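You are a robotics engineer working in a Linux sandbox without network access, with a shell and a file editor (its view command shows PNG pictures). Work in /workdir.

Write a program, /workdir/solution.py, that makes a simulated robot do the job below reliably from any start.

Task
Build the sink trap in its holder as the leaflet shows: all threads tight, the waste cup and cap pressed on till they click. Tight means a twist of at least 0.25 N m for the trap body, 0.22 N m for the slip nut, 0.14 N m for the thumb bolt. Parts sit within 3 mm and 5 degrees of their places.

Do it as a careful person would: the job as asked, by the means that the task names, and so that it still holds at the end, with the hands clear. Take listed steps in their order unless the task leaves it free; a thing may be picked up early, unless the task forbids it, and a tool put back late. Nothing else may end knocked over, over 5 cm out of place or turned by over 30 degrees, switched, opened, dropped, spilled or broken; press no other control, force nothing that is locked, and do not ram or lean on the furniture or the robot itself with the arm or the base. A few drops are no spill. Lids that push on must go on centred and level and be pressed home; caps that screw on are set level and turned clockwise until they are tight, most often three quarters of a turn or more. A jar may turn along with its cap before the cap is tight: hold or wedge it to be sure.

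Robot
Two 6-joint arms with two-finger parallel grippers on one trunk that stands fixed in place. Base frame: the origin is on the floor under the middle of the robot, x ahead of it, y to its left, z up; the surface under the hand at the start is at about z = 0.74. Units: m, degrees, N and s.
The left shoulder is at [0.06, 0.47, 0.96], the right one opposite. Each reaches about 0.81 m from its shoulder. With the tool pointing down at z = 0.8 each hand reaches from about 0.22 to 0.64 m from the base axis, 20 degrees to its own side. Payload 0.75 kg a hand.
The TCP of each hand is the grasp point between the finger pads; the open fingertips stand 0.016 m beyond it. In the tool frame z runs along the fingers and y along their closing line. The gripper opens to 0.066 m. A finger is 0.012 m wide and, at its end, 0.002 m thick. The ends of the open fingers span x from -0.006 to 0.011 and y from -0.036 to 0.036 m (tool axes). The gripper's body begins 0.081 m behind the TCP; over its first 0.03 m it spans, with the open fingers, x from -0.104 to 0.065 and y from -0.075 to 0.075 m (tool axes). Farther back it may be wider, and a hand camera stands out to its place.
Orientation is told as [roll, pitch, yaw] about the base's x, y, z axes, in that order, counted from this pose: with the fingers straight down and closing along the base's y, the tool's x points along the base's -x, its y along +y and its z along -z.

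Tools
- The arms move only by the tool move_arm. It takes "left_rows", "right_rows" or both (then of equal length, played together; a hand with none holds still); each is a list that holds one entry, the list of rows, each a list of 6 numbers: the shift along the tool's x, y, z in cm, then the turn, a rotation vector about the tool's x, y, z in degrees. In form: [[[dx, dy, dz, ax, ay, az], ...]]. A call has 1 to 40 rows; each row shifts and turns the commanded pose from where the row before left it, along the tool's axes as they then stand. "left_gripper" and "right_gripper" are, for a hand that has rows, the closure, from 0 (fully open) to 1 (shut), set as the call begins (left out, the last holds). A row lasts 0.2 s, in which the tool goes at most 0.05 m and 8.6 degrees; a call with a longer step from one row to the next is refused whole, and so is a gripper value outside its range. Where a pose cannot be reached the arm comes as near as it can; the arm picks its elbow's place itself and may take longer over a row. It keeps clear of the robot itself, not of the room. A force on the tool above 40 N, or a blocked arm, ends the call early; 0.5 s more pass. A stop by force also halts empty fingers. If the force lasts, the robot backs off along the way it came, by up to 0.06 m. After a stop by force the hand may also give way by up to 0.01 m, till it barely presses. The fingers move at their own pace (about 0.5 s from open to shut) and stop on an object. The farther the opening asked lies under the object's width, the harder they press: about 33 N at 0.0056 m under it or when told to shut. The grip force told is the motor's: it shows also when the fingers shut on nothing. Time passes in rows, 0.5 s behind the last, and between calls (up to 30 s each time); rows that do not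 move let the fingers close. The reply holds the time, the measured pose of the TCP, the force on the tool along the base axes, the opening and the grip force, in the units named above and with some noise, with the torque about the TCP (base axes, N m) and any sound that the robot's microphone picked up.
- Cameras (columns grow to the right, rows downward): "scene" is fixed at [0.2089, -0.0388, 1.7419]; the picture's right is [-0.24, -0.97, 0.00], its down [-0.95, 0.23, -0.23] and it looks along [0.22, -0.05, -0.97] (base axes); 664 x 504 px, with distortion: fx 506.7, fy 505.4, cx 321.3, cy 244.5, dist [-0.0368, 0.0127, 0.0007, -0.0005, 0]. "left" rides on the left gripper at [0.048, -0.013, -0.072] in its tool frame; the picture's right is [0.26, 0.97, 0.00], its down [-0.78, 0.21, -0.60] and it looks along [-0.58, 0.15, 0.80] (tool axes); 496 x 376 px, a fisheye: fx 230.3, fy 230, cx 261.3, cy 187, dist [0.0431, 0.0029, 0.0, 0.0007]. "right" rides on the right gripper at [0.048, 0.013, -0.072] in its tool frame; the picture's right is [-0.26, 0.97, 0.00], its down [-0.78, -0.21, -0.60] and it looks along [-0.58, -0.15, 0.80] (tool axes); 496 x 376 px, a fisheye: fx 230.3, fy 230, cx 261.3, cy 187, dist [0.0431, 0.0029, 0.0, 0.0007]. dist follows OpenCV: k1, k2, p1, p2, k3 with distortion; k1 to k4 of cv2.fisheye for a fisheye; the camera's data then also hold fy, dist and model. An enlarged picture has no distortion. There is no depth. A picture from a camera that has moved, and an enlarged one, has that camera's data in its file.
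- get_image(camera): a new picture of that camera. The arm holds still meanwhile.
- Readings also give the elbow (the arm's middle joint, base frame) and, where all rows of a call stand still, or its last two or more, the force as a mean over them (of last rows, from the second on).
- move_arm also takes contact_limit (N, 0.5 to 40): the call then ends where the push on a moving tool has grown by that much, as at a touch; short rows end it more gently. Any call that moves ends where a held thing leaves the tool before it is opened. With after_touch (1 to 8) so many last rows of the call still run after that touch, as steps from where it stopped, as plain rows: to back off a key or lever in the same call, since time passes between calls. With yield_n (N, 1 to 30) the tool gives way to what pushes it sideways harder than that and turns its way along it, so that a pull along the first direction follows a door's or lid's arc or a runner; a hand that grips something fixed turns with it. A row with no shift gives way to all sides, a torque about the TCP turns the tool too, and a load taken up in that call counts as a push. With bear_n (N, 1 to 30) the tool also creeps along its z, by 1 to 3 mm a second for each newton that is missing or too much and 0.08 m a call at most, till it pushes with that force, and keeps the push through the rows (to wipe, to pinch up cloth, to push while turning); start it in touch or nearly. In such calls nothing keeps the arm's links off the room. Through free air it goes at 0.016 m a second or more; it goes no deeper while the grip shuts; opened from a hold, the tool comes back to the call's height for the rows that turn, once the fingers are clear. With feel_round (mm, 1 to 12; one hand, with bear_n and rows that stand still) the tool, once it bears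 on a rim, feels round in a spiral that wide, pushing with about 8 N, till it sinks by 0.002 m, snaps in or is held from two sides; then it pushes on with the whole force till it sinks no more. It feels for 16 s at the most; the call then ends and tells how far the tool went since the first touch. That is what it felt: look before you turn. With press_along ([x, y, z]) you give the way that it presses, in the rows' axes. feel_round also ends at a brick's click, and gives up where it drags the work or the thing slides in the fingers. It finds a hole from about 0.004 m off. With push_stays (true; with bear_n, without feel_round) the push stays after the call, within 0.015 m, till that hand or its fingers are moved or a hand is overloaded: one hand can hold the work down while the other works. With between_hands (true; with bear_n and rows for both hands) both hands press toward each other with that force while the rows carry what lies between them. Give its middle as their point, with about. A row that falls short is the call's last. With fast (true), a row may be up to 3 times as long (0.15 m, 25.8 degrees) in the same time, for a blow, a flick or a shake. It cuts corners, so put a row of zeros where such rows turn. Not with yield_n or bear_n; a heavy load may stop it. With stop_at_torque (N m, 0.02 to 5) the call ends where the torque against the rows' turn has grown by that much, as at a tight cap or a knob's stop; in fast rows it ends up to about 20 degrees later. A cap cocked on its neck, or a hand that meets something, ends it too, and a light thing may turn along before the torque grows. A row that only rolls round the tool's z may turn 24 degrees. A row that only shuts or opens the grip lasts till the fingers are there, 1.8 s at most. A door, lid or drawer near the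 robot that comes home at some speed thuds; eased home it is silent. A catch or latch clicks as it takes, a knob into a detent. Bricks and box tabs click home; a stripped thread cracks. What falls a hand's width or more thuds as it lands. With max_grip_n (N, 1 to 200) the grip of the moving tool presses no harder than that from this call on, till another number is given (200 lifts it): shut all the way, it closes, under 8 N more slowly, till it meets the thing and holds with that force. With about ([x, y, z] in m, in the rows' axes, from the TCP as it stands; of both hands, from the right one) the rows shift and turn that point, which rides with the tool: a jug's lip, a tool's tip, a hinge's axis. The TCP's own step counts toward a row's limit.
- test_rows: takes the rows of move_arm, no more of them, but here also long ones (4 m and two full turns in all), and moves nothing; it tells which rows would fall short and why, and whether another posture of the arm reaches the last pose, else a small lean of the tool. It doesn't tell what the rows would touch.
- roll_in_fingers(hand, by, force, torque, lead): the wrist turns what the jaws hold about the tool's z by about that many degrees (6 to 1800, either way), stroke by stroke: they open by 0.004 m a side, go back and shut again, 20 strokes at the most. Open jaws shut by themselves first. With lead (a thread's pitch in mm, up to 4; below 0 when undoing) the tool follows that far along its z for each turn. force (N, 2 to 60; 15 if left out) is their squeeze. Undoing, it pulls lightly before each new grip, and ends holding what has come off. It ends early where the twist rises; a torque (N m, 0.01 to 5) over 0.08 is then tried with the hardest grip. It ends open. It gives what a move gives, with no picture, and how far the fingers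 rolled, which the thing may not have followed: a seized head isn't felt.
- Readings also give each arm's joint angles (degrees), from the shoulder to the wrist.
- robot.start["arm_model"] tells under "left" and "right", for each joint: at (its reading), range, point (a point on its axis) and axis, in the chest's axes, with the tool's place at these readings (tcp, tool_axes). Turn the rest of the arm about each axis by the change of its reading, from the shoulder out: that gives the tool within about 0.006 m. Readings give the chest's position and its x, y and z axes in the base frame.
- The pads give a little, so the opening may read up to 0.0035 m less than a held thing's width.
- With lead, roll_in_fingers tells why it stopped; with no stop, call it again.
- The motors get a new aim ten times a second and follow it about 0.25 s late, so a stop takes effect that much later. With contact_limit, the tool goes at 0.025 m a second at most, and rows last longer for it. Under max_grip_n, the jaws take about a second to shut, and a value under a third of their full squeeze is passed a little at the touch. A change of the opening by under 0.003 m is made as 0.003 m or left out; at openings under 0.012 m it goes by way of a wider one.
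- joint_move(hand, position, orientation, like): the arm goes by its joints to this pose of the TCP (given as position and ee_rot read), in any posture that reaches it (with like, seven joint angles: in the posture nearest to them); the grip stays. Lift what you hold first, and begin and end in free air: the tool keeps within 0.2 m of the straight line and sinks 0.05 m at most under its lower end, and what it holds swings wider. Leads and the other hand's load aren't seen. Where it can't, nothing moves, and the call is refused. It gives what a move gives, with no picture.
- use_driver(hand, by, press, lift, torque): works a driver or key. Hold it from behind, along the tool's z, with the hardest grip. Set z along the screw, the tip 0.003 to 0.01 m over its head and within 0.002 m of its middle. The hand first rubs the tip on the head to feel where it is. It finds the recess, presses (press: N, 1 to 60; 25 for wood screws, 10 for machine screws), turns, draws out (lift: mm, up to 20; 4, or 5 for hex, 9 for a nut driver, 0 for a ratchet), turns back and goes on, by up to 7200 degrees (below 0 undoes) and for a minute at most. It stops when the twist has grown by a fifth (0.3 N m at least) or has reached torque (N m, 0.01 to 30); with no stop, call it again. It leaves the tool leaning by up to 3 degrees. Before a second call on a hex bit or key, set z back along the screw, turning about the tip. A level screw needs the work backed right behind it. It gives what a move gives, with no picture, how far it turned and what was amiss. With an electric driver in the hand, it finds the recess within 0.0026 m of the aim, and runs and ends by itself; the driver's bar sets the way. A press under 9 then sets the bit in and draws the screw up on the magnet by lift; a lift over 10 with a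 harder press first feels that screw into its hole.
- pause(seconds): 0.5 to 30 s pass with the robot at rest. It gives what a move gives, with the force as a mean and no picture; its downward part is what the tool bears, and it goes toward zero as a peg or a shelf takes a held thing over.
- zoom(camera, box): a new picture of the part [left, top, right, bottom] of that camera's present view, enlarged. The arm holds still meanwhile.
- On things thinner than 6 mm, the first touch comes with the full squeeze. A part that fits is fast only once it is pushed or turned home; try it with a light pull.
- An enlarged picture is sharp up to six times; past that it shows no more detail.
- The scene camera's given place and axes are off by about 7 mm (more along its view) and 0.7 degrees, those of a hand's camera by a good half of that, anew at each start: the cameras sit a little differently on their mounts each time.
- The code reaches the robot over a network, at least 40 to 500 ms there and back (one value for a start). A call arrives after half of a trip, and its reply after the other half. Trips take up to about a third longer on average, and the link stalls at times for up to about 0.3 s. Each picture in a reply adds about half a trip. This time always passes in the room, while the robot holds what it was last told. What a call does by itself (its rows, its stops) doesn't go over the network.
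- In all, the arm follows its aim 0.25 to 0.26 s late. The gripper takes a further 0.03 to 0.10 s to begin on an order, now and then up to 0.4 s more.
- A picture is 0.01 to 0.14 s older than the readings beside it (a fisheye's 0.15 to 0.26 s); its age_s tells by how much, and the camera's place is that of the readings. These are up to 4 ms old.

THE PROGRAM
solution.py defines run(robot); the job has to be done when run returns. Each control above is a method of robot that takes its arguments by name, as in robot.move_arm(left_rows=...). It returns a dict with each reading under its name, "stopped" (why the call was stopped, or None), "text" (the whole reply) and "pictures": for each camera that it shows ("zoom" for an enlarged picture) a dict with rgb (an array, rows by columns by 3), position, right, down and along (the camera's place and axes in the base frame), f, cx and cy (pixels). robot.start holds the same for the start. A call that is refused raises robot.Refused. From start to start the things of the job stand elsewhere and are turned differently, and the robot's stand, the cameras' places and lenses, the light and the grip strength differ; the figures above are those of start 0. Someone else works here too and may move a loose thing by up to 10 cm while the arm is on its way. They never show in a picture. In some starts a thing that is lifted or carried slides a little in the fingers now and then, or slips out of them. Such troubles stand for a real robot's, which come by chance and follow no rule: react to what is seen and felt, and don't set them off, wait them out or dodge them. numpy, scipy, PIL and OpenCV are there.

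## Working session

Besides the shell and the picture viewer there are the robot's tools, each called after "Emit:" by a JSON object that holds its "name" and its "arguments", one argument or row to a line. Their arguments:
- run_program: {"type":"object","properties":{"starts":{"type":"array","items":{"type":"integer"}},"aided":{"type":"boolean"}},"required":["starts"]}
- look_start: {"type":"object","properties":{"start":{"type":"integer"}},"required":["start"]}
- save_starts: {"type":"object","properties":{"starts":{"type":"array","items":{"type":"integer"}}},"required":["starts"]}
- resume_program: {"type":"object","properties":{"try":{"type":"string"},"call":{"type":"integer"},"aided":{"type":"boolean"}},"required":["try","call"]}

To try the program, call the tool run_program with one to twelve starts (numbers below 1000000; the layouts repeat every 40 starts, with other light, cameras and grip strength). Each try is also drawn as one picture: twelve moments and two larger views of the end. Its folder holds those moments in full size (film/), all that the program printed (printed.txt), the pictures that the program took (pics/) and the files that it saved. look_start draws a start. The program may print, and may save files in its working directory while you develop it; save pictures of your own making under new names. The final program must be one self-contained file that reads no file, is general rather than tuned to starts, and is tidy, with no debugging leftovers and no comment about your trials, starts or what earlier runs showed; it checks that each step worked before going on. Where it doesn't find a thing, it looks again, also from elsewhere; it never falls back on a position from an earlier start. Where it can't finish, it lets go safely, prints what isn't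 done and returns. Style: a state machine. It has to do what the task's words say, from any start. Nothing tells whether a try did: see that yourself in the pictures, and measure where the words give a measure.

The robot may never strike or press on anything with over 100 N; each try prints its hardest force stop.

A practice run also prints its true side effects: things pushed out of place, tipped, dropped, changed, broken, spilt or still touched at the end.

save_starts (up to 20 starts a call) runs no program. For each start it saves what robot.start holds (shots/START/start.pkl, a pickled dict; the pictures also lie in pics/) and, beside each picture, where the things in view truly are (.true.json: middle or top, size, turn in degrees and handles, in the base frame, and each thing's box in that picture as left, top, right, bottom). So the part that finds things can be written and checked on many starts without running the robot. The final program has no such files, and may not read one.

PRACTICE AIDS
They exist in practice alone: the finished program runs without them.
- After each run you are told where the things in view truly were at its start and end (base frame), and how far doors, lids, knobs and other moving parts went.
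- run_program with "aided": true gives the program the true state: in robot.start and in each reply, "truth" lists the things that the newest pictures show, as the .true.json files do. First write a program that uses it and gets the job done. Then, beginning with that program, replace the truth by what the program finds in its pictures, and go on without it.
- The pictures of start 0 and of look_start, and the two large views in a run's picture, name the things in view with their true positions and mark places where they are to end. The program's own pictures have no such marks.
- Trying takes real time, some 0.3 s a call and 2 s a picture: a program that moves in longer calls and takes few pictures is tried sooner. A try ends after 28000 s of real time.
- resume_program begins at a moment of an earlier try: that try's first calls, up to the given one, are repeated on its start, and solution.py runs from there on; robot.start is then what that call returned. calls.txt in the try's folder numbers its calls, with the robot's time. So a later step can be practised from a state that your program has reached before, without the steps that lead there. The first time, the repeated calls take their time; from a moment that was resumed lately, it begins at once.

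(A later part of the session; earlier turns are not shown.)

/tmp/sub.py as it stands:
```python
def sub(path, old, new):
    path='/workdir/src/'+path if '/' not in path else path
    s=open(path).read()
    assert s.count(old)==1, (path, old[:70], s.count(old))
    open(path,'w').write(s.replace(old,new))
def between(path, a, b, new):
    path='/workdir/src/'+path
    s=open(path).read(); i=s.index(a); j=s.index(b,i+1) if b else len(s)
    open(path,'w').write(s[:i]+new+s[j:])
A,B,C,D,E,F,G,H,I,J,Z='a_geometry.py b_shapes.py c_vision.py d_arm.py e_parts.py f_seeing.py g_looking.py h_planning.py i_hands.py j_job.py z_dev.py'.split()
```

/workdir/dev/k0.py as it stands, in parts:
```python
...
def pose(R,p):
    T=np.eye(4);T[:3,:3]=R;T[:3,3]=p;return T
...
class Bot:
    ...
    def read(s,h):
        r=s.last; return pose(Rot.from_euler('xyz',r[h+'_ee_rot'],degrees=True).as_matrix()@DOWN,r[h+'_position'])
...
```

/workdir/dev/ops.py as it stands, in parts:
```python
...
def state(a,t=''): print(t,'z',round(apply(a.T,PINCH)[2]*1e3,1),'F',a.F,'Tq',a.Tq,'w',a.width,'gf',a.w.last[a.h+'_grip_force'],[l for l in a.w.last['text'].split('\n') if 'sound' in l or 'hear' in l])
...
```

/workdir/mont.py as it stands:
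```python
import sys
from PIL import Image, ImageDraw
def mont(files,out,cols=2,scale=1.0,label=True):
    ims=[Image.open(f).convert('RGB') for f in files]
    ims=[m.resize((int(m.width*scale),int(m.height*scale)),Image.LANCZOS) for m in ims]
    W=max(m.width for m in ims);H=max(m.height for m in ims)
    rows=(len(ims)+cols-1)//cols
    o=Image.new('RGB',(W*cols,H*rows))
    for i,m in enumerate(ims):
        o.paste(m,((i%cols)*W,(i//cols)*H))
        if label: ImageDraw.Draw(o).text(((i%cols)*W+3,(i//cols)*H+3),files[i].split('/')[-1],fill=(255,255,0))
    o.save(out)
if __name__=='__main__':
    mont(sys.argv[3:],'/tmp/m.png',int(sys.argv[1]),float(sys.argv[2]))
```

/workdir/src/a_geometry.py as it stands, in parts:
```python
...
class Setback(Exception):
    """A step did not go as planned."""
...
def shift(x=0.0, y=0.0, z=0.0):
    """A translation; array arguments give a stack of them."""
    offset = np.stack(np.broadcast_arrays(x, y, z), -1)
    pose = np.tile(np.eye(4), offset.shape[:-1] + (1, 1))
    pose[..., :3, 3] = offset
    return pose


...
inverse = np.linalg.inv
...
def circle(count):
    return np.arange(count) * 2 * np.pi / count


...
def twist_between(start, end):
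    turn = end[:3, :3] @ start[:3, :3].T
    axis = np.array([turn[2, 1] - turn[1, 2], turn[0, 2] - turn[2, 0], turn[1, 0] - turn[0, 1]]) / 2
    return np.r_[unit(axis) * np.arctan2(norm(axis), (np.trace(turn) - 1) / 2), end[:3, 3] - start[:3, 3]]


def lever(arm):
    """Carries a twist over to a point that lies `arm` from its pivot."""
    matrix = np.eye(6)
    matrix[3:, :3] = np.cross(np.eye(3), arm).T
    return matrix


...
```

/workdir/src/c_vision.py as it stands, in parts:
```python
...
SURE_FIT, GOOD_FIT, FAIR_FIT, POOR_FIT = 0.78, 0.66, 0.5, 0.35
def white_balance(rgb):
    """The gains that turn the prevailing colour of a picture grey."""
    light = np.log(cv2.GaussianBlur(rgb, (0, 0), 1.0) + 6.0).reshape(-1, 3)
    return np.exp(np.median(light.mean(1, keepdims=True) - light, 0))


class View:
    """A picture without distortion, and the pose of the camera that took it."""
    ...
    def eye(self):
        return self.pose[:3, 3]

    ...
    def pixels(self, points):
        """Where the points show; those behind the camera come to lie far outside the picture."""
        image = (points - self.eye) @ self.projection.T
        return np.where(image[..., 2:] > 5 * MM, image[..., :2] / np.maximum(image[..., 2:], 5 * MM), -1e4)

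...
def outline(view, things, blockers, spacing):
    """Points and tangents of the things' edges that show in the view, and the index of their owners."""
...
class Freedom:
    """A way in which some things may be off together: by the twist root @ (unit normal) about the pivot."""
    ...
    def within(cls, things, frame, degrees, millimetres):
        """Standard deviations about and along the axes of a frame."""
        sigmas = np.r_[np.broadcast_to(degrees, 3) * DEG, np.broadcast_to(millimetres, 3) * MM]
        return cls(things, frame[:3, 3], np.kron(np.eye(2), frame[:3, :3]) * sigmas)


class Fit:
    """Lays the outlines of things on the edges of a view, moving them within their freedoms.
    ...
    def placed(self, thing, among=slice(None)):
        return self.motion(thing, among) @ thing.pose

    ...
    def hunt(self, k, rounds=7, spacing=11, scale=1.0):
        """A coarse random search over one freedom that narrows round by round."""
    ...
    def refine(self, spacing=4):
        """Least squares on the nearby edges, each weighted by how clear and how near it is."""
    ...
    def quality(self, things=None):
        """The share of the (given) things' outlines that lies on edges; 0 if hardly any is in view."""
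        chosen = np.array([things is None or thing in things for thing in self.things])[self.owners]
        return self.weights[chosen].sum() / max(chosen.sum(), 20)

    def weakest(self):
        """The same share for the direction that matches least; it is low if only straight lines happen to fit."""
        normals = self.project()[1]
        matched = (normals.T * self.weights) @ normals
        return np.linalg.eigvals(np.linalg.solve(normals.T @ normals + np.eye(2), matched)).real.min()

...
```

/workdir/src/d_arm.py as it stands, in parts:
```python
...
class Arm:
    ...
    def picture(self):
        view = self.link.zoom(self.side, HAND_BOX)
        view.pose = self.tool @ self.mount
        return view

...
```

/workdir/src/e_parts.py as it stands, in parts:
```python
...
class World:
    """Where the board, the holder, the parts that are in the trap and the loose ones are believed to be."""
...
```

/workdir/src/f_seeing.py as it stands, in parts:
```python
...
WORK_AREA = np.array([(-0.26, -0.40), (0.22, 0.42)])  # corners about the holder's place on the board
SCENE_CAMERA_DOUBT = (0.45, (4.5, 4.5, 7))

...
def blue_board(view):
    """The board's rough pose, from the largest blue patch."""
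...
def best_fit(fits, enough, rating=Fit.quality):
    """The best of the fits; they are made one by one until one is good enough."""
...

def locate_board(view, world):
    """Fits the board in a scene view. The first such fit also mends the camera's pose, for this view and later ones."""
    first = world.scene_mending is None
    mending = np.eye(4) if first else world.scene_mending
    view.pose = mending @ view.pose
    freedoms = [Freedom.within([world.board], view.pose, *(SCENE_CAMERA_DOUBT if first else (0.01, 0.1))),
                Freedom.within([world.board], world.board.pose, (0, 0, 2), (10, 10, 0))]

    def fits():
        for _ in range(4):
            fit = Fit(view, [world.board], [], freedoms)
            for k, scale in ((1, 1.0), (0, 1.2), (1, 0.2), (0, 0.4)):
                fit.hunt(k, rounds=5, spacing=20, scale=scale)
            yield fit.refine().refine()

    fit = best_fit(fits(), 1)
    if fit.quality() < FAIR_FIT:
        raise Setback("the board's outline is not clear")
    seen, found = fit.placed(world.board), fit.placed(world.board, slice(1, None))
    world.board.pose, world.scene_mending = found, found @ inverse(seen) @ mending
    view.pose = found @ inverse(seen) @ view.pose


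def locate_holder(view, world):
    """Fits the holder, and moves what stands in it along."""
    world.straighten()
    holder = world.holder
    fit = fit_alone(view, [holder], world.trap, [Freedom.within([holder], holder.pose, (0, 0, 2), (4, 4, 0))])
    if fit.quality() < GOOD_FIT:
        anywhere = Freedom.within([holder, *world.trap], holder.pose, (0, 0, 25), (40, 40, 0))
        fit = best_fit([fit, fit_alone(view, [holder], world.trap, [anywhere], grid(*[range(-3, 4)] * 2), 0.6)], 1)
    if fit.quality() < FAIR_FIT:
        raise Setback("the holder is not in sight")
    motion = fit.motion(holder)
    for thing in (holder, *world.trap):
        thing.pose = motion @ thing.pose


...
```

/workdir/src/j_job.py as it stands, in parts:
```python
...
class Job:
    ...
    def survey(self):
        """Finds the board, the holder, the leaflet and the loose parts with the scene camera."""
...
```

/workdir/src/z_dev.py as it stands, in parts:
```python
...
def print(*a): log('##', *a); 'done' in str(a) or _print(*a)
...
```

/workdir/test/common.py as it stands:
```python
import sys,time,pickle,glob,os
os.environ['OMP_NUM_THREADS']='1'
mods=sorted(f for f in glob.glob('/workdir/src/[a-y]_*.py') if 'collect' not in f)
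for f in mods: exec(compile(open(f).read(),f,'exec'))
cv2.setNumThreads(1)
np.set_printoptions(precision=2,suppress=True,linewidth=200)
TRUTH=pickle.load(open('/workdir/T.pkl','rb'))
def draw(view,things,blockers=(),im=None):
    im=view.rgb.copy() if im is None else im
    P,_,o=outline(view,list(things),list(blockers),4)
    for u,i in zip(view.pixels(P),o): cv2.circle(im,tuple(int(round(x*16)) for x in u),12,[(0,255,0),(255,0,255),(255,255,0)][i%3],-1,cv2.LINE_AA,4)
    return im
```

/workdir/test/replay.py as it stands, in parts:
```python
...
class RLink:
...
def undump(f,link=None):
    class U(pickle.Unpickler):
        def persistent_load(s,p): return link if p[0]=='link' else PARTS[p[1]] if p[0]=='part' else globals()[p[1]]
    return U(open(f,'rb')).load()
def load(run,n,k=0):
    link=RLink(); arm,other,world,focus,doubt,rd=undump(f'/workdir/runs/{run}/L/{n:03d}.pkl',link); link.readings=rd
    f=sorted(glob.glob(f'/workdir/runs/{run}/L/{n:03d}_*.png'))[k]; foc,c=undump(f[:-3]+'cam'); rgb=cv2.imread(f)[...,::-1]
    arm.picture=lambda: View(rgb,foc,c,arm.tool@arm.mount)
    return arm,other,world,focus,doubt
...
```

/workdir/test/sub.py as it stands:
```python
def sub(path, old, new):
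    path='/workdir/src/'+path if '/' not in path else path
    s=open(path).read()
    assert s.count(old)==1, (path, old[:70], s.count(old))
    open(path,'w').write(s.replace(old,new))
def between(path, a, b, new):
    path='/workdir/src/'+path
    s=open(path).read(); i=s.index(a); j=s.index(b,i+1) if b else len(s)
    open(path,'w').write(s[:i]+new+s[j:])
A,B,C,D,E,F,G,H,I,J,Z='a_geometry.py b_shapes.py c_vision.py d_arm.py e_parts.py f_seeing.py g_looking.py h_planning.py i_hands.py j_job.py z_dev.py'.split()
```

```bash
cd /workdir && sed -n '1,16p;208,330p' runs/039_start225/out.txt | grep -v "glide\|travel" | cut -c1-190; python3 mont.py 3 0.7 runs/039_start225/L/d{37,38,39,40,41,42,44,46,47}.jpg
```

```text
prepare [sediment cup] call 0 t0.0 real 0 cpu 1
survey [sediment cup] call 4 t4.2 real 16 cpu 1
    sediment cup err[ 1.7  9.9  0.2] tilt 1/0
    lower sealing ring err[  0.9  10.    0.2] tilt 1/0
    trap body err[  1.6  14.2   0.2] tilt 111/113
    dip tube err[ 1.1 16.8 -0. ] tilt 89/90
    red washer err[  1.1  13.    0.6] tilt 1/0
    slip nut err[ 0.5  7.9  0.2] tilt 1/0
    waste cup err[ 0.5  2.5  1. ] tilt 1/0
    upper sealing ring err[ 0.6  3.3  0.2] tilt 1/0
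    waste strainer err[-0.1  0.1  0.5] tilt 1/0
    thumb bolt err[ 0.7  4.4 -0.4] tilt 90/90
    waste cap err[-0.  -0.2  0.7] tilt 16/15
plan [sediment cup] call 16 t11.6 real 146 cpu 39
  look36 r q0.86 st0.84 d0.7° [ 0.2 -0.4  0.9] focus0.85 [-1.8 -0.2  1.9] 3° err[-0.5  7.5  2.8] tilt 1/0 1.0s
  sits True [-1.5  0.  60.3] level 58.5 tilt 0.8
tick_off [trap body] call 227 t496.6 real 958 cpu 76
## trap body: done
plan [dip tube] call 227 t496.6 real 958 cpu 76
  pick left 60 cost 2.7 at [ 488.9  218.   755.3] tilt 89 
take [dip tube] call 227 t496.6 real 958 cpu 76
  look37 l q0.57 st0.00 d0.7° [-0.5 -3.3  0.2] focus0.39 [ 0.  0.  0.] 0° err[ 1.1 16.8 -0. ] tilt 89/90 0.6s
look_around [dip tube] call 230 t509.1 real 971 cpu 77
## dip tube: it is not where it was
recover [dip tube] call 231 t511.5 real 973 cpu 77
survey [dip tube] call 231 t511.5 real 973 cpu 77
    dip tube err[ 1.  16.6 -0.1] tilt 89/90
    red washer err[  1.1  13.2   0.6] tilt 1/0
    slip nut err[ 0.5  8.1  0.2] tilt 1/0
    waste cup err[ 0.5  2.7  1. ] tilt 1/0
    upper sealing ring err[ 0.6  3.5  0.2] tilt 1/0
    waste strainer err[-0.1  0.3  0.5] tilt 1/0
    thumb bolt err[ 0.7  4.6 -0.4] tilt 90/90
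    waste cap err[-0.  -0.   0.7] tilt 16/15
plan [dip tube] call 242 t522.8 real 1001 cpu 82
  pick left 60 cost 3.3 at [ 488.8  217.6  755.4] tilt 89 
take [dip tube] call 242 t522.8 real 1001 cpu 82
  look38 l q0.65 st0.00 d0.4° [-2.   0.  -0.1] focus0.51 [ 0.5 -4.2 -7.5] 12° err[ 6.1 11.7 -0.4] tilt 81/90 0.5s
  look39 l q0.59 st0.00 d0.3° [-0.2 -0.3  0.7] focus0.40 [ 0.  0.  0.] 0° err[ 6.1 11.7 -0.4] tilt 81/90 0.5s
look_around [dip tube] call 247 t543.9 real 1024 cpu 83
## dip tube: it is not where it was
recover [dip tube] call 249 t547.0 real 1035 cpu 88
survey [dip tube] call 249 t547.0 real 1035 cpu 88
    dip tube MISSING
    red washer err[  1.1  13.2   0.6] tilt 1/0
    slip nut err[ 0.4  8.1  0.2] tilt 1/0
    waste cup err[ 0.5  2.7  1. ] tilt 1/0
    upper sealing ring err[ 0.6  3.5  0.2] tilt 1/0
    waste strainer err[-0.1  0.3  0.5] tilt 1/0
    thumb bolt err[ 0.7  4.6 -0.4] tilt 90/90
    waste cap err[-0.  -0.   0.7] tilt 16/15
plan [dip tube] call 260 t564.0 real 1074 cpu 93
inspect [dip tube] call 260 t564.0 real 1074 cpu 93
  look41 r q0.79 st0.85 d0.8° [-0.4 -0.5 -0.4] focus0.21 [ 0.6  0.3 -0.3] 1° err[  18.3 -326.9  130.2] tilt 1/90 0.8s
  look42 r q0.82 st0.84 d0.4° [ 0.9  0.9  0.1] focus0.41 [-4.6  5.4  2.1] 9° err[  18.1 -327.2  132. ] tilt 9/90 1.0s
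  look43 r q0.83 st0.82 d0.4° [ 0.  -2.1 -0.6] focus0.77 [-12.9  -3.2 -11.2] 16° err[  17.  -328.   117.5] tilt 16/90 0.3s
  sits False [-13.1  -3.7  79.6] level 91.0 tilt 15.8
## dip tube: it is not seen to sit right
recover [dip tube] call 266 t589.5 real 1107 cpu 95
survey [dip tube] call 268 t594.3 real 1113 cpu 95
    dip tube err[ 1.  16.7 -0.1] tilt 89/90
    red washer err[  1.1  13.2   0.6] tilt 1/0
    slip nut err[ 0.5  8.2  0.2] tilt 1/0
    waste cup err[ 0.5  2.8  1. ] tilt 1/0
    upper sealing ring err[ 0.6  3.5  0.2] tilt 1/0
    waste strainer err[-0.   0.4  0.5] tilt 1/0
    thumb bolt err[ 0.7  4.7 -0.4] tilt 90/90
    waste cap err[-0.   0.   0.7] tilt 16/15
plan [dip tube] call 278 t600.6 real 1142 cpu 99
  pick left 60 cost 3.7 at [ 488.9  217.7  755.3] tilt 89 
take [dip tube] call 278 t600.6 real 1142 cpu 99
  look44 l q0.60 st0.00 d0.6° [ 0.1 -2.8 -2.1] focus0.43 [ 0.  0.  0.] 0° err[ 1.  16.7 -0.1] tilt 89/90 0.6s
look_around [dip tube] call 281 t617.9 real 1164 cpu 100
## dip tube: it is not where it was
recover [dip tube] call 283 t620.2 real 1174 cpu 105
survey [dip tube] call 283 t620.2 real 1174 cpu 105
    dip tube err[ 1.1 16.8 -0. ] tilt 89/90
    red washer err[  1.1  13.2   0.6] tilt 1/0
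    slip nut err[ 0.4  8.1  0.2] tilt 1/0
    waste cup err[ 0.5  2.8  1. ] tilt 1/0
    upper sealing ring err[ 0.6  3.5  0.2] tilt 1/0
    waste strainer err[-0.   0.4  0.5] tilt 1/0
    thumb bolt err[ 0.7  4.6 -0.4] tilt 90/90
    waste cap err[-0.   0.   0.7] tilt 16/15
plan [dip tube] call 294 t636.5 real 1218 cpu 110
  pick left 60f cost 4.4 at [ 488.9  217.8  755.3] tilt 89 
take [dip tube] call 294 t636.5 real 1218 cpu 110
  look46 l q0.75 st0.82 d0.5° [ 2.6 -1.9  1.4] focus0.59 [-1.  -4.  -1.6] 5° err[-1.8 12.5  2.1] tilt 85/90 0.2s
  look47 l q0.76 st0.81 d0.2° [ 1.  -0.4  0.4] focus0.62 [-0.7 -1.6  1.8] 1° err[-2.1 10.9  3.1] tilt 86/90 0.2s
    squeeze#310 w29.3 gf33.9
   load48 q0.84 w29.3 [ 0.6 -4.4 -1.3] [-9.8  1.   3.4] err[ 0.1  2.   0.1] tilt 90/90
insert [dip tube] call 312 t678.9 real 1275 cpu 111
  look49 l q0.84 st0.83 d0.7° [-2.1  3.6  2.6] top err[ 1.   5.4  0.9] tilt 0/0 0.1s
   load49 q0.85 w29.3 [ 0.5 -1.7  0.6] [-0.7 -1.4 -3.3] err[-0.2  8.4  3.7] tilt 2/1
  look50 l q0.84 st0.82 d0.1° [ 0.   0.4 -0.2] top err[ 1.   5.4  0.9] tilt 0/0 0.1s
   load50 q0.86 w29.3 [-1.4  1.7 -0.2] [ 0.7  1.5  3.3] err[-0.5  6.9  2.5] tilt 1/1
  look51 l q0.83 st0.81 d0.1° [-0.   0.2 -0.3] top err[ 1.1  5.5  0.9] tilt 0/0 0.1sTraceback (most recent call last):
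  File "/workdir/mont.py", line 14, in <module>
    mont(sys.argv[3:],'/tmp/m.png',int(sys.argv[1]),float(sys.argv[2]))
    ~~~~^^^^^^^^^^^^^^^^^^^^^^^^^^^^^^^^^^^^^^^^^^^^^^^^^^^^^^^^^^^^^^^
  File "/workdir/mont.py", line 4, in mont
    ims=[Image.open(f).convert('RGB') for f in files]
         ~~~~~~~~~~^^^
    fp = builtins.open(filename, "rb")
FileNotFoundError: [Errno 2] No such file or directory: 'runs/039_start225/L/d40.jpg'
```

View /tmp/m.png

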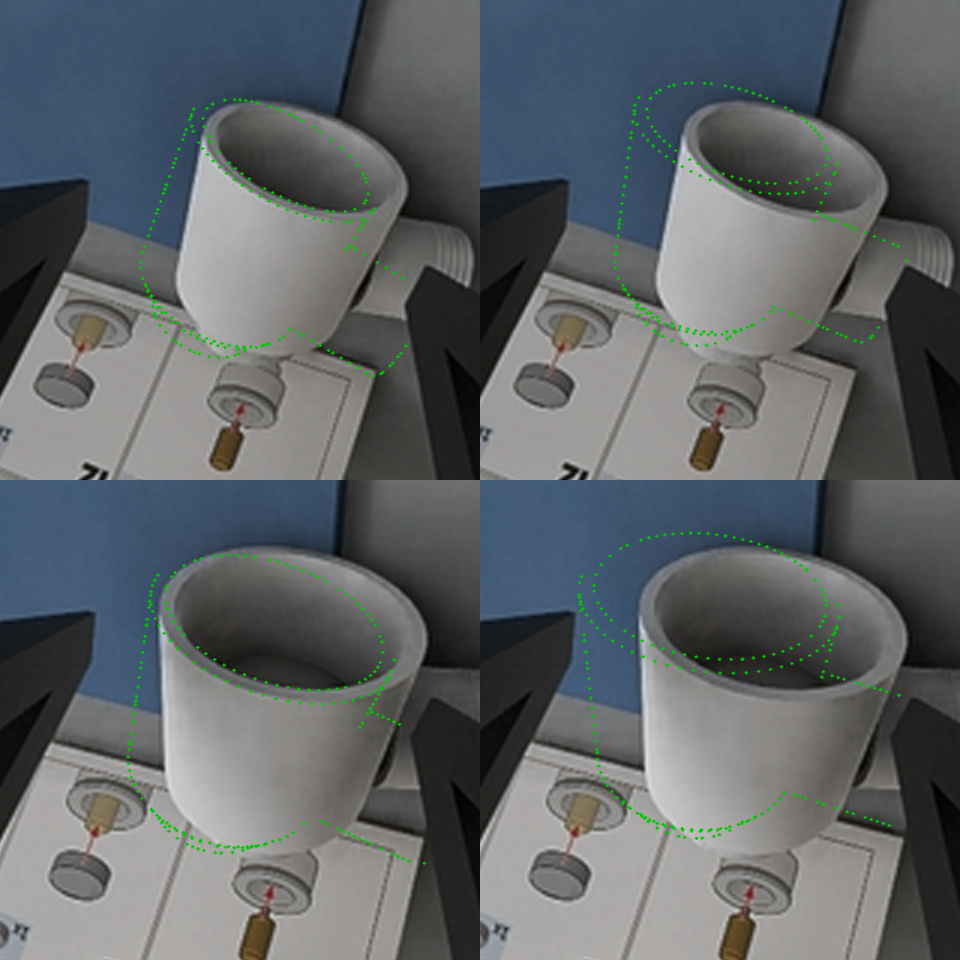

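```bash
cd /workdir && cat test/survey.py; sed -n '/^BOARD/,/^HOLDER/p' src/b_shapes.py; python3 mont.py 3 0.7 runs/039_start225/L/d{37,38,39,43,46,47}.jpg
```

```text
exec(open('/workdir/test/replay.py').read())
import multiprocessing as mp
def gain(f,rgb):
    g=white_balance(cv2.imread('/'.join(f.split('/')[:4])+'/pics/000_scene.png')[...,::-1].copy()); return np.minimum(rgb*g+.5,255).astype(np.uint8)
def mkv(f,a): return View(gain(f,a[0]),a[1],a[2],a[3].copy())
def one(f):
    s=int(f.split('start')[1].split('/')[0]); t=time.process_time(); w=World()
    if f.endswith('survey.pkl'): d=pickle.load(open(f,'rb')); w.board.pose=blue_board(mkv(f,d['whole'])); mk=lambda:mkv(f,d['tiles'])
    else: mk=lambda:mkv(f,undump(f)); w.board.pose=blue_board(mk())
    v=mk()
    try: locate_board(v,w); w.holder.pose=w.board.pose; locate_leaflet(v,w); locate_holder(v,w)
    except Setback as e: return f'{s} {e}'
    b0=w.board.pose.copy(); v2=mk(); w.board.pose=shift(.012,-.008)@b0@rz(.02); locate_board(v2,w); again=twist_between(b0,w.board.pose); w.board.pose=b0
    t1=time.process_time(); find_parts(v,w,STEPS,WORK_AREA); T=TRUTH[s%40]; c=np.array(T['trap holder']['centre']); msg=''; worst=0
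    for p in STEPS:
        if p.name not in w.loose: msg+=f' MISSING {p.name};'; continue
        th=w.loose[p.name]; m=apply(inverse(w.holder.pose),apply(th.pose,np.array([.0147*(p.sides==1),0,p.height/2])))+[c[0],c[1],BOARD_TOP]
        tr=min([x for n,x in T.items() if x['name'] in p.name],key=lambda x:norm(m-x['centre'])); e=(m-tr['centre'])*1e3; ti=tilt_of(th.pose)/DEG
        if norm(e)>4.5 or abs(ti-tr['tilt'])>7: msg+=f' {p.name} {e.round()} tilt {ti:.0f}/{tr["tilt"]};'
        else: worst=max(worst,norm(e))
        if p.name=='dip tube' and ti>30: msg+=f' tube foot {apply(inverse(w.board.pose),th.pose[:3,3]).round(3)} top {apply(inverse(w.board.pose),apply(th.pose,UP*.095)).round(3)}'
    return f'{f[14:25]} {t1-t:.1f}+{time.process_time()-t1:.1f}s worst {worst:.1f} again {again[2]/DEG:.2f} {again[3:5]*1e3} {msg}'
fs=sorted(glob.glob('/workdir/runs/*/survey.pkl'))+[min(g,key=lambda f:int(f.split('scene')[1][:-4])) for d in sorted(glob.glob('/workdir/runs/03[6-9]_*')+glob.glob('/workdir/runs/04*')) for g in [glob.glob(d+'/L/scene*.pkl')] if g]
fs=[f for f in fs if len(sys.argv)<2 or any(a in f for a in sys.argv[1:])]
with mp.Pool(2) as P:
    for r in P.imap(one,fs): print(r,flush=True)
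BOARD_TOP = TABLE_TOP + 8 * MM
BOARD_OUTLINE = (-175, 105, -265, 265)  # about the holder's place on it
RING_STANDS = ((-45, 125), (-45, -125))
BOARD = Shape(
    lines=[frame_line(*BOARD_OUTLINE, 15, z, 150) for z in (0, -7)],
    boxes=[(-174, 104, -264, 264, -8, 0)])
BOARD_FITTINGS = Shape(boxes=[(x - dx, x + dx, y - dy, y + dy, 0, 7.5)
                              for x, y in RING_STANDS for dx, dy in ((31, 3), (3, 31))])
BOLT_POST = Shape(tubes=[(0, 8, 0, 14)])
BOLT_POST_PLACE = shift(-129 * MM, -50 * MM)
HOLDER = Shape(
```

View /tmp/m.png

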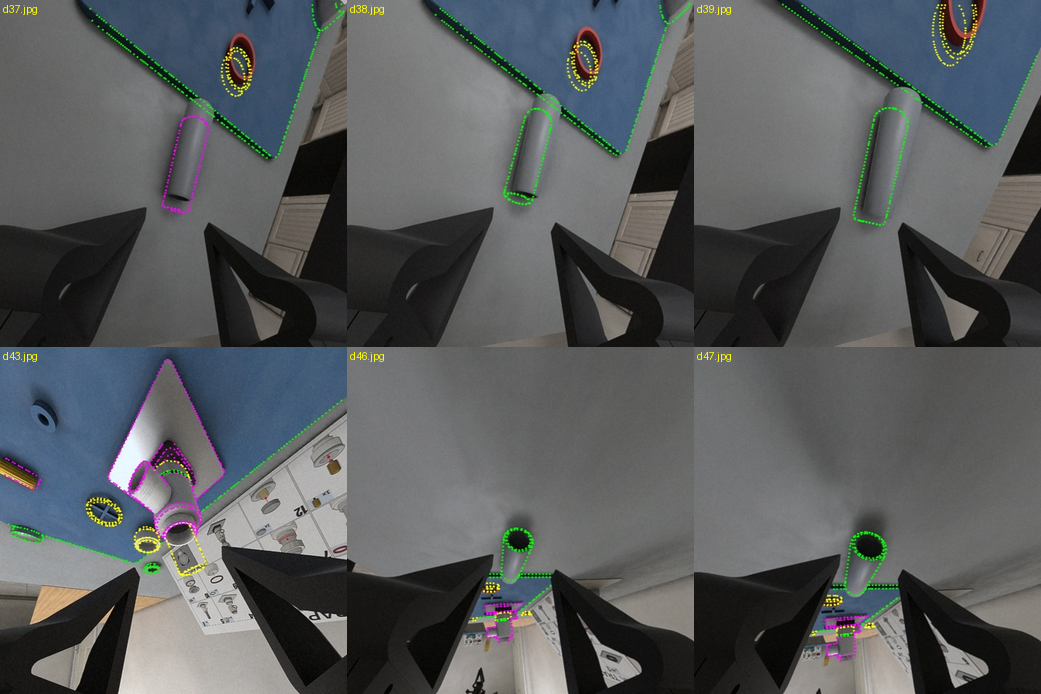

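```bash
cd /workdir && cat > test/board225.py <<'E'
exec(open('/workdir/test/replay.py').read())
run=sys.argv[1]
f=min(glob.glob(f'/workdir/runs/{run}/L/scene*.pkl'),key=lambda f:int(f.split('scene')[1][:-4]))
a=undump(f); mk=lambda: View(a[0],a[1],a[2],a[3].copy())
print(a[0].shape, a[3][:3,3])
link=RLink(); job,*rest=undump(min(glob.glob(f'/workdir/runs/{run}/L/job*.pkl'),key=lambda f:int(f.split('job')[1][:-4])),link)
w=job.world; v=mk(); v.pose=w.scene_mending@v.pose; print('mending',twist_between(a[3],v.pose)*[57,57,57,1e3,1e3,1e3])
im=v.rgb.copy(); P,_,o=outline(v,[w.board,w.holder,*w.loose.values()],[],5)
for u,i in zip(v.pixels(P),o): cv2.circle(im,tuple(int(round(x*16)) for x in u),16,(255,0,255),-1,cv2.LINE_AA,4)
cv2.imwrite('/tmp/m.png',im[...,::-1])
for k in range(6):
    w2=World(); w2.board.pose=blue_board(mk()); v=mk(); locate_board(v,w2)
    f=Fit(v,[w2.board],[],[Freedom.within([w2.board],v.pose,.01,.1)]).refine()
    print(f.quality().round(3),twist_between(a[3],v.pose)*[57,57,57,1e3,1e3,1e3],w2.board.pose[:3,3]*1e3)
E
python3 test/board225.py 039_start225
```

```text
(874, 1359, 3) [-0.2  -1.37  1.7 ]
mending [ 0.02  0.77 -0.14  5.74  9.49 -6.55]
0.731 [ 0.03  0.78 -0.17  5.54  8.84 -6.73] [502.76 -84.19 748.  ]
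0.735 [ 0.01  0.77 -0.17  5.52  8.84 -6.4 ] [502.66 -84.58 748.  ]
0.731 [-0.    0.76 -0.16  5.57  8.97 -6.49] [502.6  -84.88 748.  ]
0.731 [ 0.02  0.77 -0.17  5.54  8.86 -6.59] [502.7  -84.41 748.  ]
0.734 [ 0.01  0.77 -0.17  5.52  8.84 -6.41] [502.65 -84.58 748.  ]
0.73 [ 0.01  0.77 -0.17  5.54  8.88 -6.5 ] [502.63 -84.57 748.  ]
```

View /tmp/m.png

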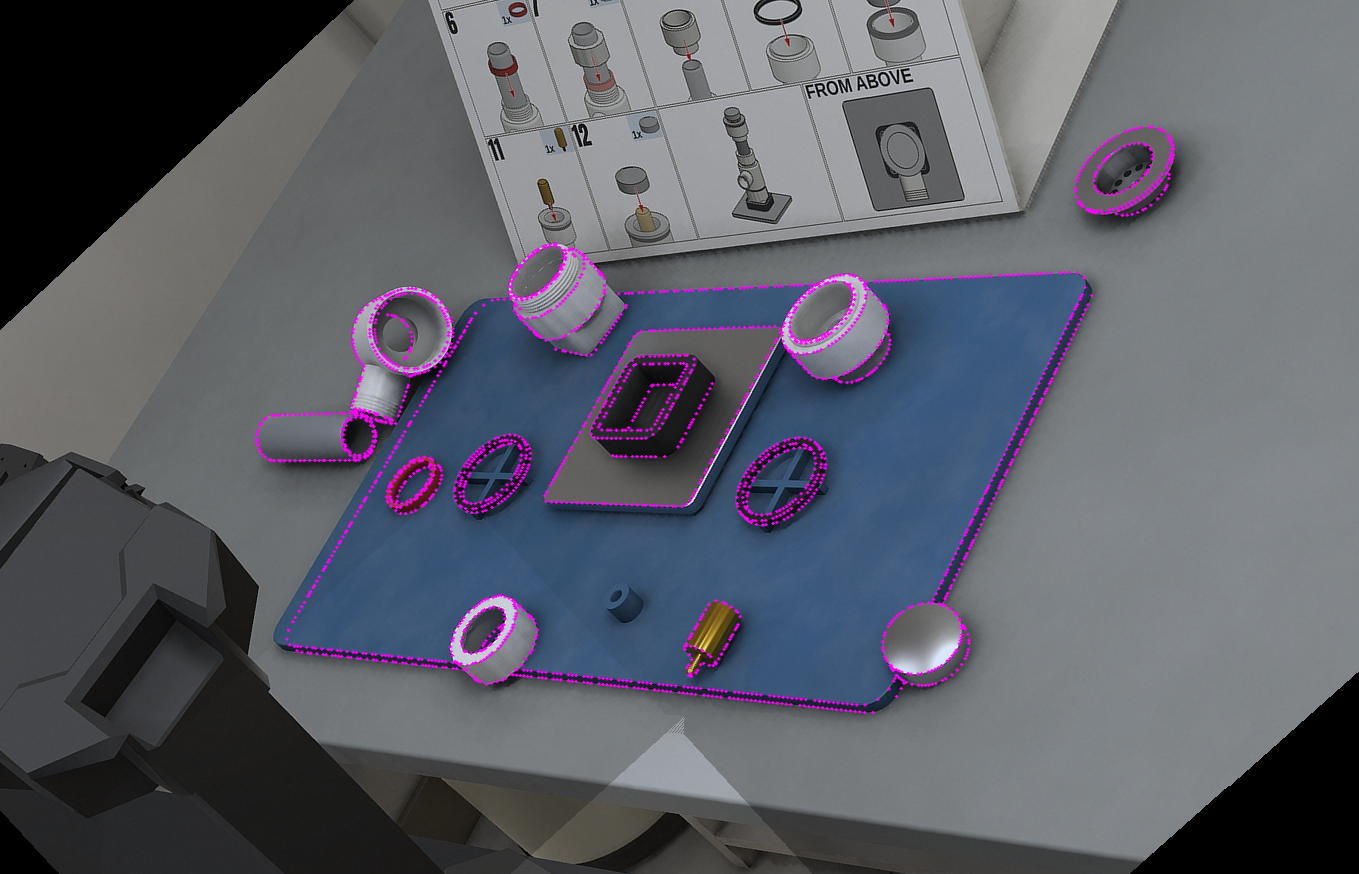

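```bash
cd /workdir && grep -n -A6 "^def lever\|^def twisted\|^def twist_between" src/a_geometry.py; cat test/common.py; cat > test/boardall.py <<'E'
exec(open('/workdir/test/replay.py').read())
import multiprocessing as mp
def gain(f,rgb):
    g=white_balance(cv2.imread('/'.join(f.split('/')[:4])+'/pics/000_scene.png')[...,::-1].copy()); return np.minimum(rgb*g+.5,255).astype(np.uint8) if int(f.split('/')[3][:3])<39 else rgb
def mkv(f,a): return View(gain(f,a[0]),a[1],a[2],a[3].copy())
def one(f):
    s=int(f.split('start')[1].split('/')[0]); t=time.process_time(); w=World()
    if f.endswith('survey.pkl'): d=pickle.load(open(f,'rb')); w.board.pose=blue_board(mkv(f,d['whole'])); mk=lambda:mkv(f,d['tiles'])
    else: mk=lambda:mkv(f,undump(f)); w.board.pose=blue_board(mk())
    v=mk(); p0=v.pose.copy(); b0=w.board.pose[:3,3].copy()
    locate_board(v,w); c=np.array(TRUTH[s%40]['trap holder']['centre'])
    ft=Fit(v,[w.board],[],[Freedom.within([w.board],v.pose,.01,.1)]).refine()
    return f"{f[14:26]:12} eye{p0[:3,3].round(1)} q{ft.quality():.2f} weak{ft.weakest():.2f} rough{((b0-c)[:2]*1e3).round()} abs{((w.board.pose[:3,3]-c)[:2]*1e3).round()} mend{(twist_between(p0,v.pose)*[57,57,57,1e3,1e3,1e3]).round(1)}"
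fs=sorted(glob.glob('/workdir/runs/*/survey.pkl'))+[min(g,key=lambda f:int(f.split('scene')[1][:-4])) for d in sorted(glob.glob('/workdir/runs/03[6-9]_*')+glob.glob('/workdir/runs/04*')) for g in [glob.glob(d+'/L/scene*.pkl')] if g]
fs=[f for f in fs if len(sys.argv)<2 or any(a in f for a in sys.argv[1:])]
with mp.Pool(2) as P:
    for r in P.imap(one,fs): print(r,flush=True)
E
python3 test/boardall.py > /tmp/b_old.txt; cat /tmp/b_old.txt
```

```text
75:def twisted(pose, twist, pivot=None):
76-    """The pose turned about the pivot (its own origin by default) and then shifted."""
77-    pivot = pose[:3, 3] if pivot is None else pivot
78-    motion = np.eye(4)
79-    motion[:3, :3] = cv2.Rodrigues(np.array(twist[:3], float))[0]
80-    motion[:3, 3] = pivot - motion[:3, :3] @ pivot + twist[3:]
81-    return motion @ pose
--
84:def twist_between(start, end):
85-    turn = end[:3, :3] @ start[:3, :3].T
86-    axis = np.array([turn[2, 1] - turn[1, 2], turn[0, 2] - turn[2, 0], turn[1, 0] - turn[0, 1]]) / 2
87-    return np.r_[unit(axis) * np.arctan2(norm(axis), (np.trace(turn) - 1) / 2), end[:3, 3] - start[:3, 3]]
88-
89-
90:def lever(arm):
91-    """Carries a twist over to a point that lies `arm` from its pivot."""
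92-    matrix = np.eye(6)
93-    matrix[3:, :3] = np.cross(np.eye(3), arm).T
94-    return matrix
95-
96-
import sys,time,pickle,glob,os
os.environ['OMP_NUM_THREADS']='1'
mods=sorted(f for f in glob.glob('/workdir/src/[a-y]_*.py') if 'collect' not in f)
for f in mods: exec(compile(open(f).read(),f,'exec'))
cv2.setNumThreads(1)
np.set_printoptions(precision=2,suppress=True,linewidth=200)
TRUTH=pickle.load(open('/workdir/T.pkl','rb'))
def draw(view,things,blockers=(),im=None):
    im=view.rgb.copy() if im is None else im
    P,_,o=outline(view,list(things),list(blockers),4)
    for u,i in zip(view.pixels(P),o): cv2.circle(im,tuple(int(round(x*16)) for x in u),12,[(0,255,0),(255,0,255),(255,255,0)][i%3],-1,cv2.LINE_AA,4)
    return im
030_start0/s eye[ 0.2 -0.   1.7] q0.83 weak0.78 rough[  4. -11.] abs[-0. -7.] mend[ 0.3  0.2 -0.   0.6 -0.8  1.9]
030_start7/s eye[-0.2  0.3  1.3] q0.82 weak0.81 rough[-30.  15.] abs[-13.   2.] mend[-0.6 -0.7 -0.  -7.8  5.7  5.5]
031_start41/ eye[0.2 0.3 2. ] q0.84 weak0.80 rough[11. 29.] abs[10. 27.] mend[-0.2  0.   0.   1.5 -1.  -9.2]
031_start42/ eye[ 0.3 -0.1  1.8] q0.84 weak0.81 rough[-6.  3.] abs[-1.  2.] mend[-0.1 -0.3  0.  -2.6 -0.2  9.5]
031_start43/ eye[ 0.2 -0.   1.7] q0.83 weak0.78 rough[ -7. -11.] abs[-4. -7.] mend[ 0.3 -0.2 -0.  -0.4 -0.8 -1.4]
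031_start45/ eye[ 0.3 -0.2  1.7] q0.81 weak0.76 rough[-10.  -0.] abs[-1. -3.] mend[-0.2 -0.6  0.1 -0.5  1.6 -8.2]
031_start46/ eye[ 0.1 -0.2  1.7] q0.80 weak0.64 rough[19. -4.] abs[16. -2.] mend[  0.3   0.1  -0.    3.3   0.6 -12.8]
031_start48/ eye[-0.3 -0.8  2.1] q0.76 weak0.73 rough[-5.  8.] abs[-0.  4.] mend[-0.3 -0.4  0.2  0.4  2.3 -4.8]
031_start49/ eye[ 0.1 -0.   1.7] q0.82 weak0.74 rough[-14.  -8.] abs[-7. -4.] mend[ 0.3 -0.5 -0.  -1.2 -0.8 -2. ]
031_start50/ eye[ 0.2 -0.3  1.7] q0.83 weak0.79 rough[-7. -5.] abs[-5. -4.] mend[ 0.  -0.1  0.  -0.6 -0.3  1.4]
031_start58/ eye[ 0.1 -0.9  1.6] q0.82 weak0.78 rough[7. 9.] abs[0. 1.] mend[-0.1  0.5 -0.1  2.7  5.6 -7. ]
031_start61/ eye[0.  0.2 2. ] q0.81 weak0.72 rough[9. 6.] abs[0. 1.] mend[-0.3  0.4  0.1  2.4  0.7 -2.9]
031_start62/ eye[0.3 0.6 1.4] q0.74 weak0.65 rough[-16.  -2.] abs[-11.  -3.] mend[ 0.1 -0.6 -0.1 -1.2  1.   1.8]
031_start71/ eye[ 0.3 -0.1  1.7] q0.81 weak0.72 rough[  4. -10.] abs[ -2. -10.] mend[  0.1   0.3   0.    3.8   0.3 -16.5]
036_start1/L eye[ 0.2 -0.2  1.7] q0.83 weak0.76 rough[  7. -13.] abs[ 5. -7.] mend[ 0.4  0.1 -0.1 -0.  -1.4  1.5]
036_start10/ eye[ 0.  -0.2  1.7] q0.82 weak0.75 rough[-14.   1.] abs[-5. -3.] mend[-0.4 -0.5  0.1 -3.5  0.1  6.6]
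036_start14/ eye[ 0.2 -0.3  1.8] q0.82 weak0.73 rough[-5. -0.] abs[-2.  2.] mend[ 0.  -0.1  0.  -2.4 -1.7 10.9]
036_start18/ eye[ 0.3 -1.   1.5] q0.79 weak0.75 rough[-11.   6.] abs[-12.   7.] mend[-0.1  0.1 -0.  -0.  -0.4  0.7]
036_start19/ eye[ 0.2 -0.1  1.8] q0.84 weak0.79 rough[-6.  3.] abs[-6. -4.] mend[-0.5  0.   0.1  0.3  1.5 -2.1]
036_start2/L eye[ 0.3 -0.   1.8] q0.84 weak0.81 rough[  4. -11.] abs[-1. -5.] mend[ 0.4  0.3 -0.1  0.3 -1.2  4.6]
036_start21/ eye[0.2 0.7 1.4] q0.81 weak0.80 rough[-19.   0.] abs[-13.  -2.] mend[ 0.2 -0.5 -0.1 -2.3  3.3  6. ]
036_start25/ eye[0.2 0.1 1.8] q0.83 weak0.80 rough[-11.  -2.] abs[-6.  0.] mend[ 0.  -0.3 -0.  -0.5 -0.7 -2.7]
036_start27/ eye[ 0.1 -0.3  1.7] q0.82 weak0.72 rough[-16. -16.] abs[-13.  -8.] mend[ 0.5 -0.2 -0.1 -0.4 -1.5 -2.5]
036_start31/ eye[0.4 0.6 1.3] q0.76 weak0.67 rough[  1. -11.] abs[ 1. -2.] mend[ 0.7 -0.2 -0.1 -0.6  0.7  8. ]
036_start36/ eye[ 0.1 -0.3  1.7] q0.84 weak0.78 rough[5. 6.] abs[-1.  4.] mend[-0.1  0.4 -0.   1.2  0.4  0.4]
036_start6/L eye[ 0.2 -0.   1.7] q0.85 weak0.77 rough[-4. -1.] abs[-2. -1.] mend[ 0.  -0.1 -0.  -0.5  0.   0. ]
039_start12/ eye[0.2 0.2 1.7] q0.81 weak0.73 rough[ 7. -6.] abs[ 5. -2.] mend[ 0.2  0.1 -0.   1.3 -1.4 -5.3]
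039_start16/ eye[ 0.  -0.2  2.1] q0.79 weak0.73 rough[-3. 19.] abs[17.  9.] mend[-0.7 -1.   0.2 -4.6  1.7  1.2]
039_start20/ eye[ 0.  -0.2  1.7] q0.80 weak0.70 rough[-5. -2.] abs[-5.  3.] mend[ 0.3  0.2 -0.1 -3.4 -2.  14.1]
039_start217 eye[ 0.1 -0.2  1.7] q0.83 weak0.75 rough[-24. -13.] abs[-11. -10.] mend[ 0.2 -0.8  0.  -1.5 -0.2 -6.6]
039_start22/ eye[ 0.1 -0.7  1.3] q0.75 weak0.66 rough[ 6. -7.] abs[ 2. -6.] mend[ 0.2  0.5 -0.1  1.5  1.3 -3.3]
039_start225 eye[-0.2 -1.4  1.7] q0.73 weak0.62 rough[13. 48.] abs[-0. 30.] mend[-0.   0.8 -0.2  5.6  8.9 -6.4]
039_start23/ eye[ 0.1 -0.2  2.1] q0.82 weak0.73 rough[18. 10.] abs[11. 10.] mend[ 0.1  0.4 -0.   1.7 -0.1 -0.3]
039_start24/ eye[ 0.2 -0.1  1.7] q0.81 weak0.76 rough[-3. 10.] abs[4. 9.] mend[-0.1 -0.5  0.  -0.6  0.7 -6. ]
039_start28/ eye[ 0.  -0.2  2.1] q0.81 weak0.72 rough[ -3. -30.] abs[ -0. -24.] mend[ 0.3 -0.1 -0.1  0.5 -0.9 -5.4]
039_start29/ eye[0.2 0.1 1.8] q0.81 weak0.71 rough[-7. 14.] abs[-2.  8.] mend[-0.4 -0.2  0.  -2.4  1.8  9.6]
039_start7/L eye[-0.2  0.3  1.3] q0.83 weak0.80 rough[-31.  15.] abs[-13.   1.] mend[-0.6 -0.8 -0.  -7.7  5.6  4.9]
039_start8/L eye[0.2 0.6 1.5] q0.81 weak0.78 rough[11.  8.] abs[8. 9.] mend[ -0.1   0.1   0.    2.6  -4.3 -11.5]
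```

```bash
cd /workdir && cat > /tmp/e.py <<'E'
exec(open('/workdir/test/sub.py').read())
between(F,'def locate_board','def locate_holder','''def locate_board(view, world):
    """Fits the board in a scene view. The first such fit also mends the camera's pose, for this view and later ones.

    Each fault of the camera comes with the slide of the board that keeps its middle in place in the picture.
    """
    board, first = world.board, world.scene_mending is None
    mending = np.eye(4) if first else world.scene_mending
    view.pose = mending @ view.pose
    ray = board.pose[:3, 3] - view.eye
    faults = lever(ray) @ Freedom.within([], view.pose, *(SCENE_CAMERA_DOUBT if first else (0.01, 0.1))).root
    slides = np.outer(ray / ray[2], faults[5]) - faults[3:]
    freedoms = [Freedom([board], board.pose[:3, 3], faults + np.vstack([0 * slides, slides])),
                Freedom.within([board], board.pose, (0, 0, 2), (10, 10, 0))]

    def fits():
        for _ in range(4):
            fit = Fit(view, [board], [], freedoms)
            for k, scale in ((1, 1.0), (0, 1.5), (1, 0.3), (0, 0.7), (1, 0.1)):
                fit.hunt(k, rounds=5, spacing=20, scale=scale)
            yield fit.refine().refine()

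    fit = best_fit(fits(), 1)
    if fit.quality() < FAIR_FIT:
        raise Setback("the board's outline is not clear")
    seen, found = fit.placed(board), shift(*slides @ fit.state[0]) @ fit.placed(board, slice(1, None))
    board.pose, world.scene_mending = found, found @ inverse(seen) @ mending
    view.pose = found @ inverse(seen) @ view.pose


''')
sub(F,'(0.45, (4.5, 4.5, 7))','(0.45, (4.5, 4.5, 9))')
E
python3 /tmp/e.py; python3 test/boardall.py > /tmp/b_new.txt; paste <(cut -c1-12 /tmp/b_old.txt) <(sed 's/.*\(q0.[0-9]*\).*\(abs[^]]*]\).*/\1 \2/' /tmp/b_old.txt) <(sed 's/.*\(q0.[0-9]* weak0.[0-9]*\).*\(abs.*\)/\1 \2/' /tmp/b_new.txt)
```

```text
030_start0/s	q0.83 abs[-0. -7.]	q0.83 weak0.78 abs[-1. -5.] mend[ 0.3  0.2  0.  -0.4  0.1  2.1]
030_start7/s	q0.82 abs[-13.   2.]	q0.62 weak0.54 abs[-26.  -5.] mend[-1.   0.5 -0.   1.4 -1.1 -2.7]
031_start41/	q0.84 abs[10. 27.]	q0.87 weak0.86 abs[ 3. 16.] mend[-0.5  0.3 -0.   1.2 -1.4 -6.9]
031_start42/	q0.84 abs[-1.  2.]	q0.84 weak0.80 abs[-2. -0.] mend[-0.2 -0.2 -0.  -2.  -0.5 10. ]
031_start43/	q0.83 abs[-4. -7.]	q0.83 weak0.79 abs[-3. -6.] mend[ 0.3 -0.2  0.   0.3 -0.  -1.5]
031_start45/	q0.81 abs[-1. -3.]	q0.81 weak0.76 abs[ 2. -4.] mend[-0.2 -0.7 -0.   1.6  1.2 -8.5]
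031_start46/	q0.80 abs[16. -2.]	q0.81 weak0.70 abs[5. 1.] mend[ 0.3  0.7  0.   1.4  0.5 -5.5]
031_start48/	q0.76 abs[-0.  4.]	q0.76 weak0.73 abs[4. 0.] mend[-0.3 -0.4 -0.   1.8  2.  -5. ]
031_start49/	q0.82 abs[-7. -4.]	q0.82 weak0.74 abs[-5. -3.] mend[ 0.3 -0.5  0.   0.5 -0.1 -2.3]
031_start50/	q0.83 abs[-5. -4.]	q0.83 weak0.80 abs[-5. -4.] mend[ 0.  -0.1  0.  -0.2 -0.3  1.2]
031_start58/	q0.82 abs[0. 1.]	q0.61 weak0.58 abs[-2.  1.] mend[-0.1  0.4 -0.  -0.5 -1.3  2. ]
031_start61/	q0.81 abs[0. 1.]	q0.81 weak0.72 abs[-2. -1.] mend[-0.3  0.4 -0.   0.7 -0.3 -2.9]
031_start62/	q0.74 abs[-11.  -3.]	q0.74 weak0.65 abs[-9. -2.] mend[ 0.1 -0.6  0.  -0.3  1.2  2.1]
031_start71/	q0.81 abs[ -2. -10.]	q0.54 weak0.47 abs[  4. -15.] mend[ 0.1 -0.2  0.  -0.4 -0.1  2.1]
036_start1/L	q0.83 abs[ 5. -7.]	q0.83 weak0.76 abs[ 5. -5.] mend[ 0.4  0.1  0.  -0.3 -0.3  1.3]
036_start10/	q0.82 abs[-5. -3.]	q0.80 weak0.71 abs[10. -2.] mend[-0.3 -1.2 -0.   1.1  0.7 -4.2]
036_start14/	q0.82 abs[-2.  2.]	q0.77 weak0.68 abs[-10.   6.] mend[ 0.4  0.4  0.  -0.7 -0.6  3.4]
036_start18/	q0.79 abs[-12.   7.]	q0.79 weak0.75 abs[-12.   7.] mend[-0.1  0.1  0.  -0.1 -0.5  0.7]
036_start19/	q0.84 abs[-6. -4.]	q0.84 weak0.79 abs[-6. -7.] mend[-0.6  0.  -0.   0.4 -0.1 -2.3]
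036_start2/L	q0.84 abs[-1. -5.]	q0.84 weak0.81 abs[-3. -4.] mend[ 0.4  0.4 -0.  -1.   0.   5. ]
036_start21/	q0.81 abs[-13.  -2.]	q0.81 weak0.80 abs[-11.  -1.] mend[ 0.2 -0.5  0.  -1.5  3.6  5.9]
036_start25/	q0.83 abs[-6.  0.]	q0.83 weak0.79 abs[-5.  1.] mend[ 0.1 -0.3  0.   0.5 -0.3 -2.8]
036_start27/	q0.82 abs[-13.  -8.]	q0.82 weak0.72 abs[-11.  -5.] mend[ 0.6 -0.3  0.   0.7  0.3 -2.7]
036_start31/	q0.76 abs[ 1. -2.]	q0.77 weak0.70 abs[ 4. 15.] mend[ 1.1 -0.5  0.  -1.5  8.2 11.7]
036_start36/	q0.84 abs[-1.  4.]	q0.84 weak0.79 abs[-3.  3.] mend[-0.1  0.4 -0.  -0.3 -0.1  0.9]
036_start6/L	q0.85 abs[-2. -1.]	q0.85 weak0.78 abs[-1. -1.] mend[ 0.  -0.2  0.   0.  -0.  -0. ]
039_start12/	q0.81 abs[ 5. -2.]	q0.72 weak0.51 abs[5. 2.] mend[ 0.1  0.1 -0.   1.2 -0.9 -5.8]
039_start16/	q0.79 abs[17.  9.]	q0.80 weak0.73 abs[22.  4.] mend[-0.7 -1.  -0.  -0.4 -0.1  1.1]
039_start20/	q0.80 abs[-5.  3.]	q0.73 weak0.61 abs[-4. -0.] mend[ 0.1  0.   0.  -0.6 -0.2  1.9]
039_start217	q0.83 abs[-11. -10.]	q0.83 weak0.75 abs[-7. -9.] mend[ 0.3 -0.9  0.   1.7  0.6 -6.9]
039_start22/	q0.75 abs[ 2. -6.]	q0.75 weak0.66 abs[ 1. -5.] mend[ 0.2  0.5  0.   1.1  2.1 -3.3]
039_start225	q0.73 abs[-0. 30.]	q0.70 weak0.62 abs[-7. 43.] mend[ 0.6  1.   0.   3.   6.1 -9.5]
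039_start23/	q0.82 abs[11. 10.]	q0.82 weak0.73 abs[ 8. 10.] mend[ 0.   0.4 -0.  -0.1 -0.   0.3]
039_start24/	q0.81 abs[4. 9.]	q0.82 weak0.77 abs[7. 9.] mend[-0.1 -0.5  0.   1.2  0.7 -6.2]
039_start28/	q0.81 abs[ -0. -24.]	q0.81 weak0.71 abs[  1. -20.] mend[ 0.4 -0.1  0.   1.5  0.4 -5.9]
039_start29/	q0.81 abs[-2.  8.]	q0.76 weak0.57 abs[21. 11.] mend[-0.3 -1.4 -0.   0.1 -0.  -1.2]
039_start7/L	q0.83 abs[-13.   1.]	q0.65 weak0.58 abs[-26.  -5.] mend[-1.1  0.5 -0.   0.4 -0.2 -0.8]
039_start8/L	q0.81 abs[8. 9.]	q0.81 weak0.78 abs[8. 7.] mend[ -0.1   0.2  -0.    2.9  -5.7 -11.4]
```

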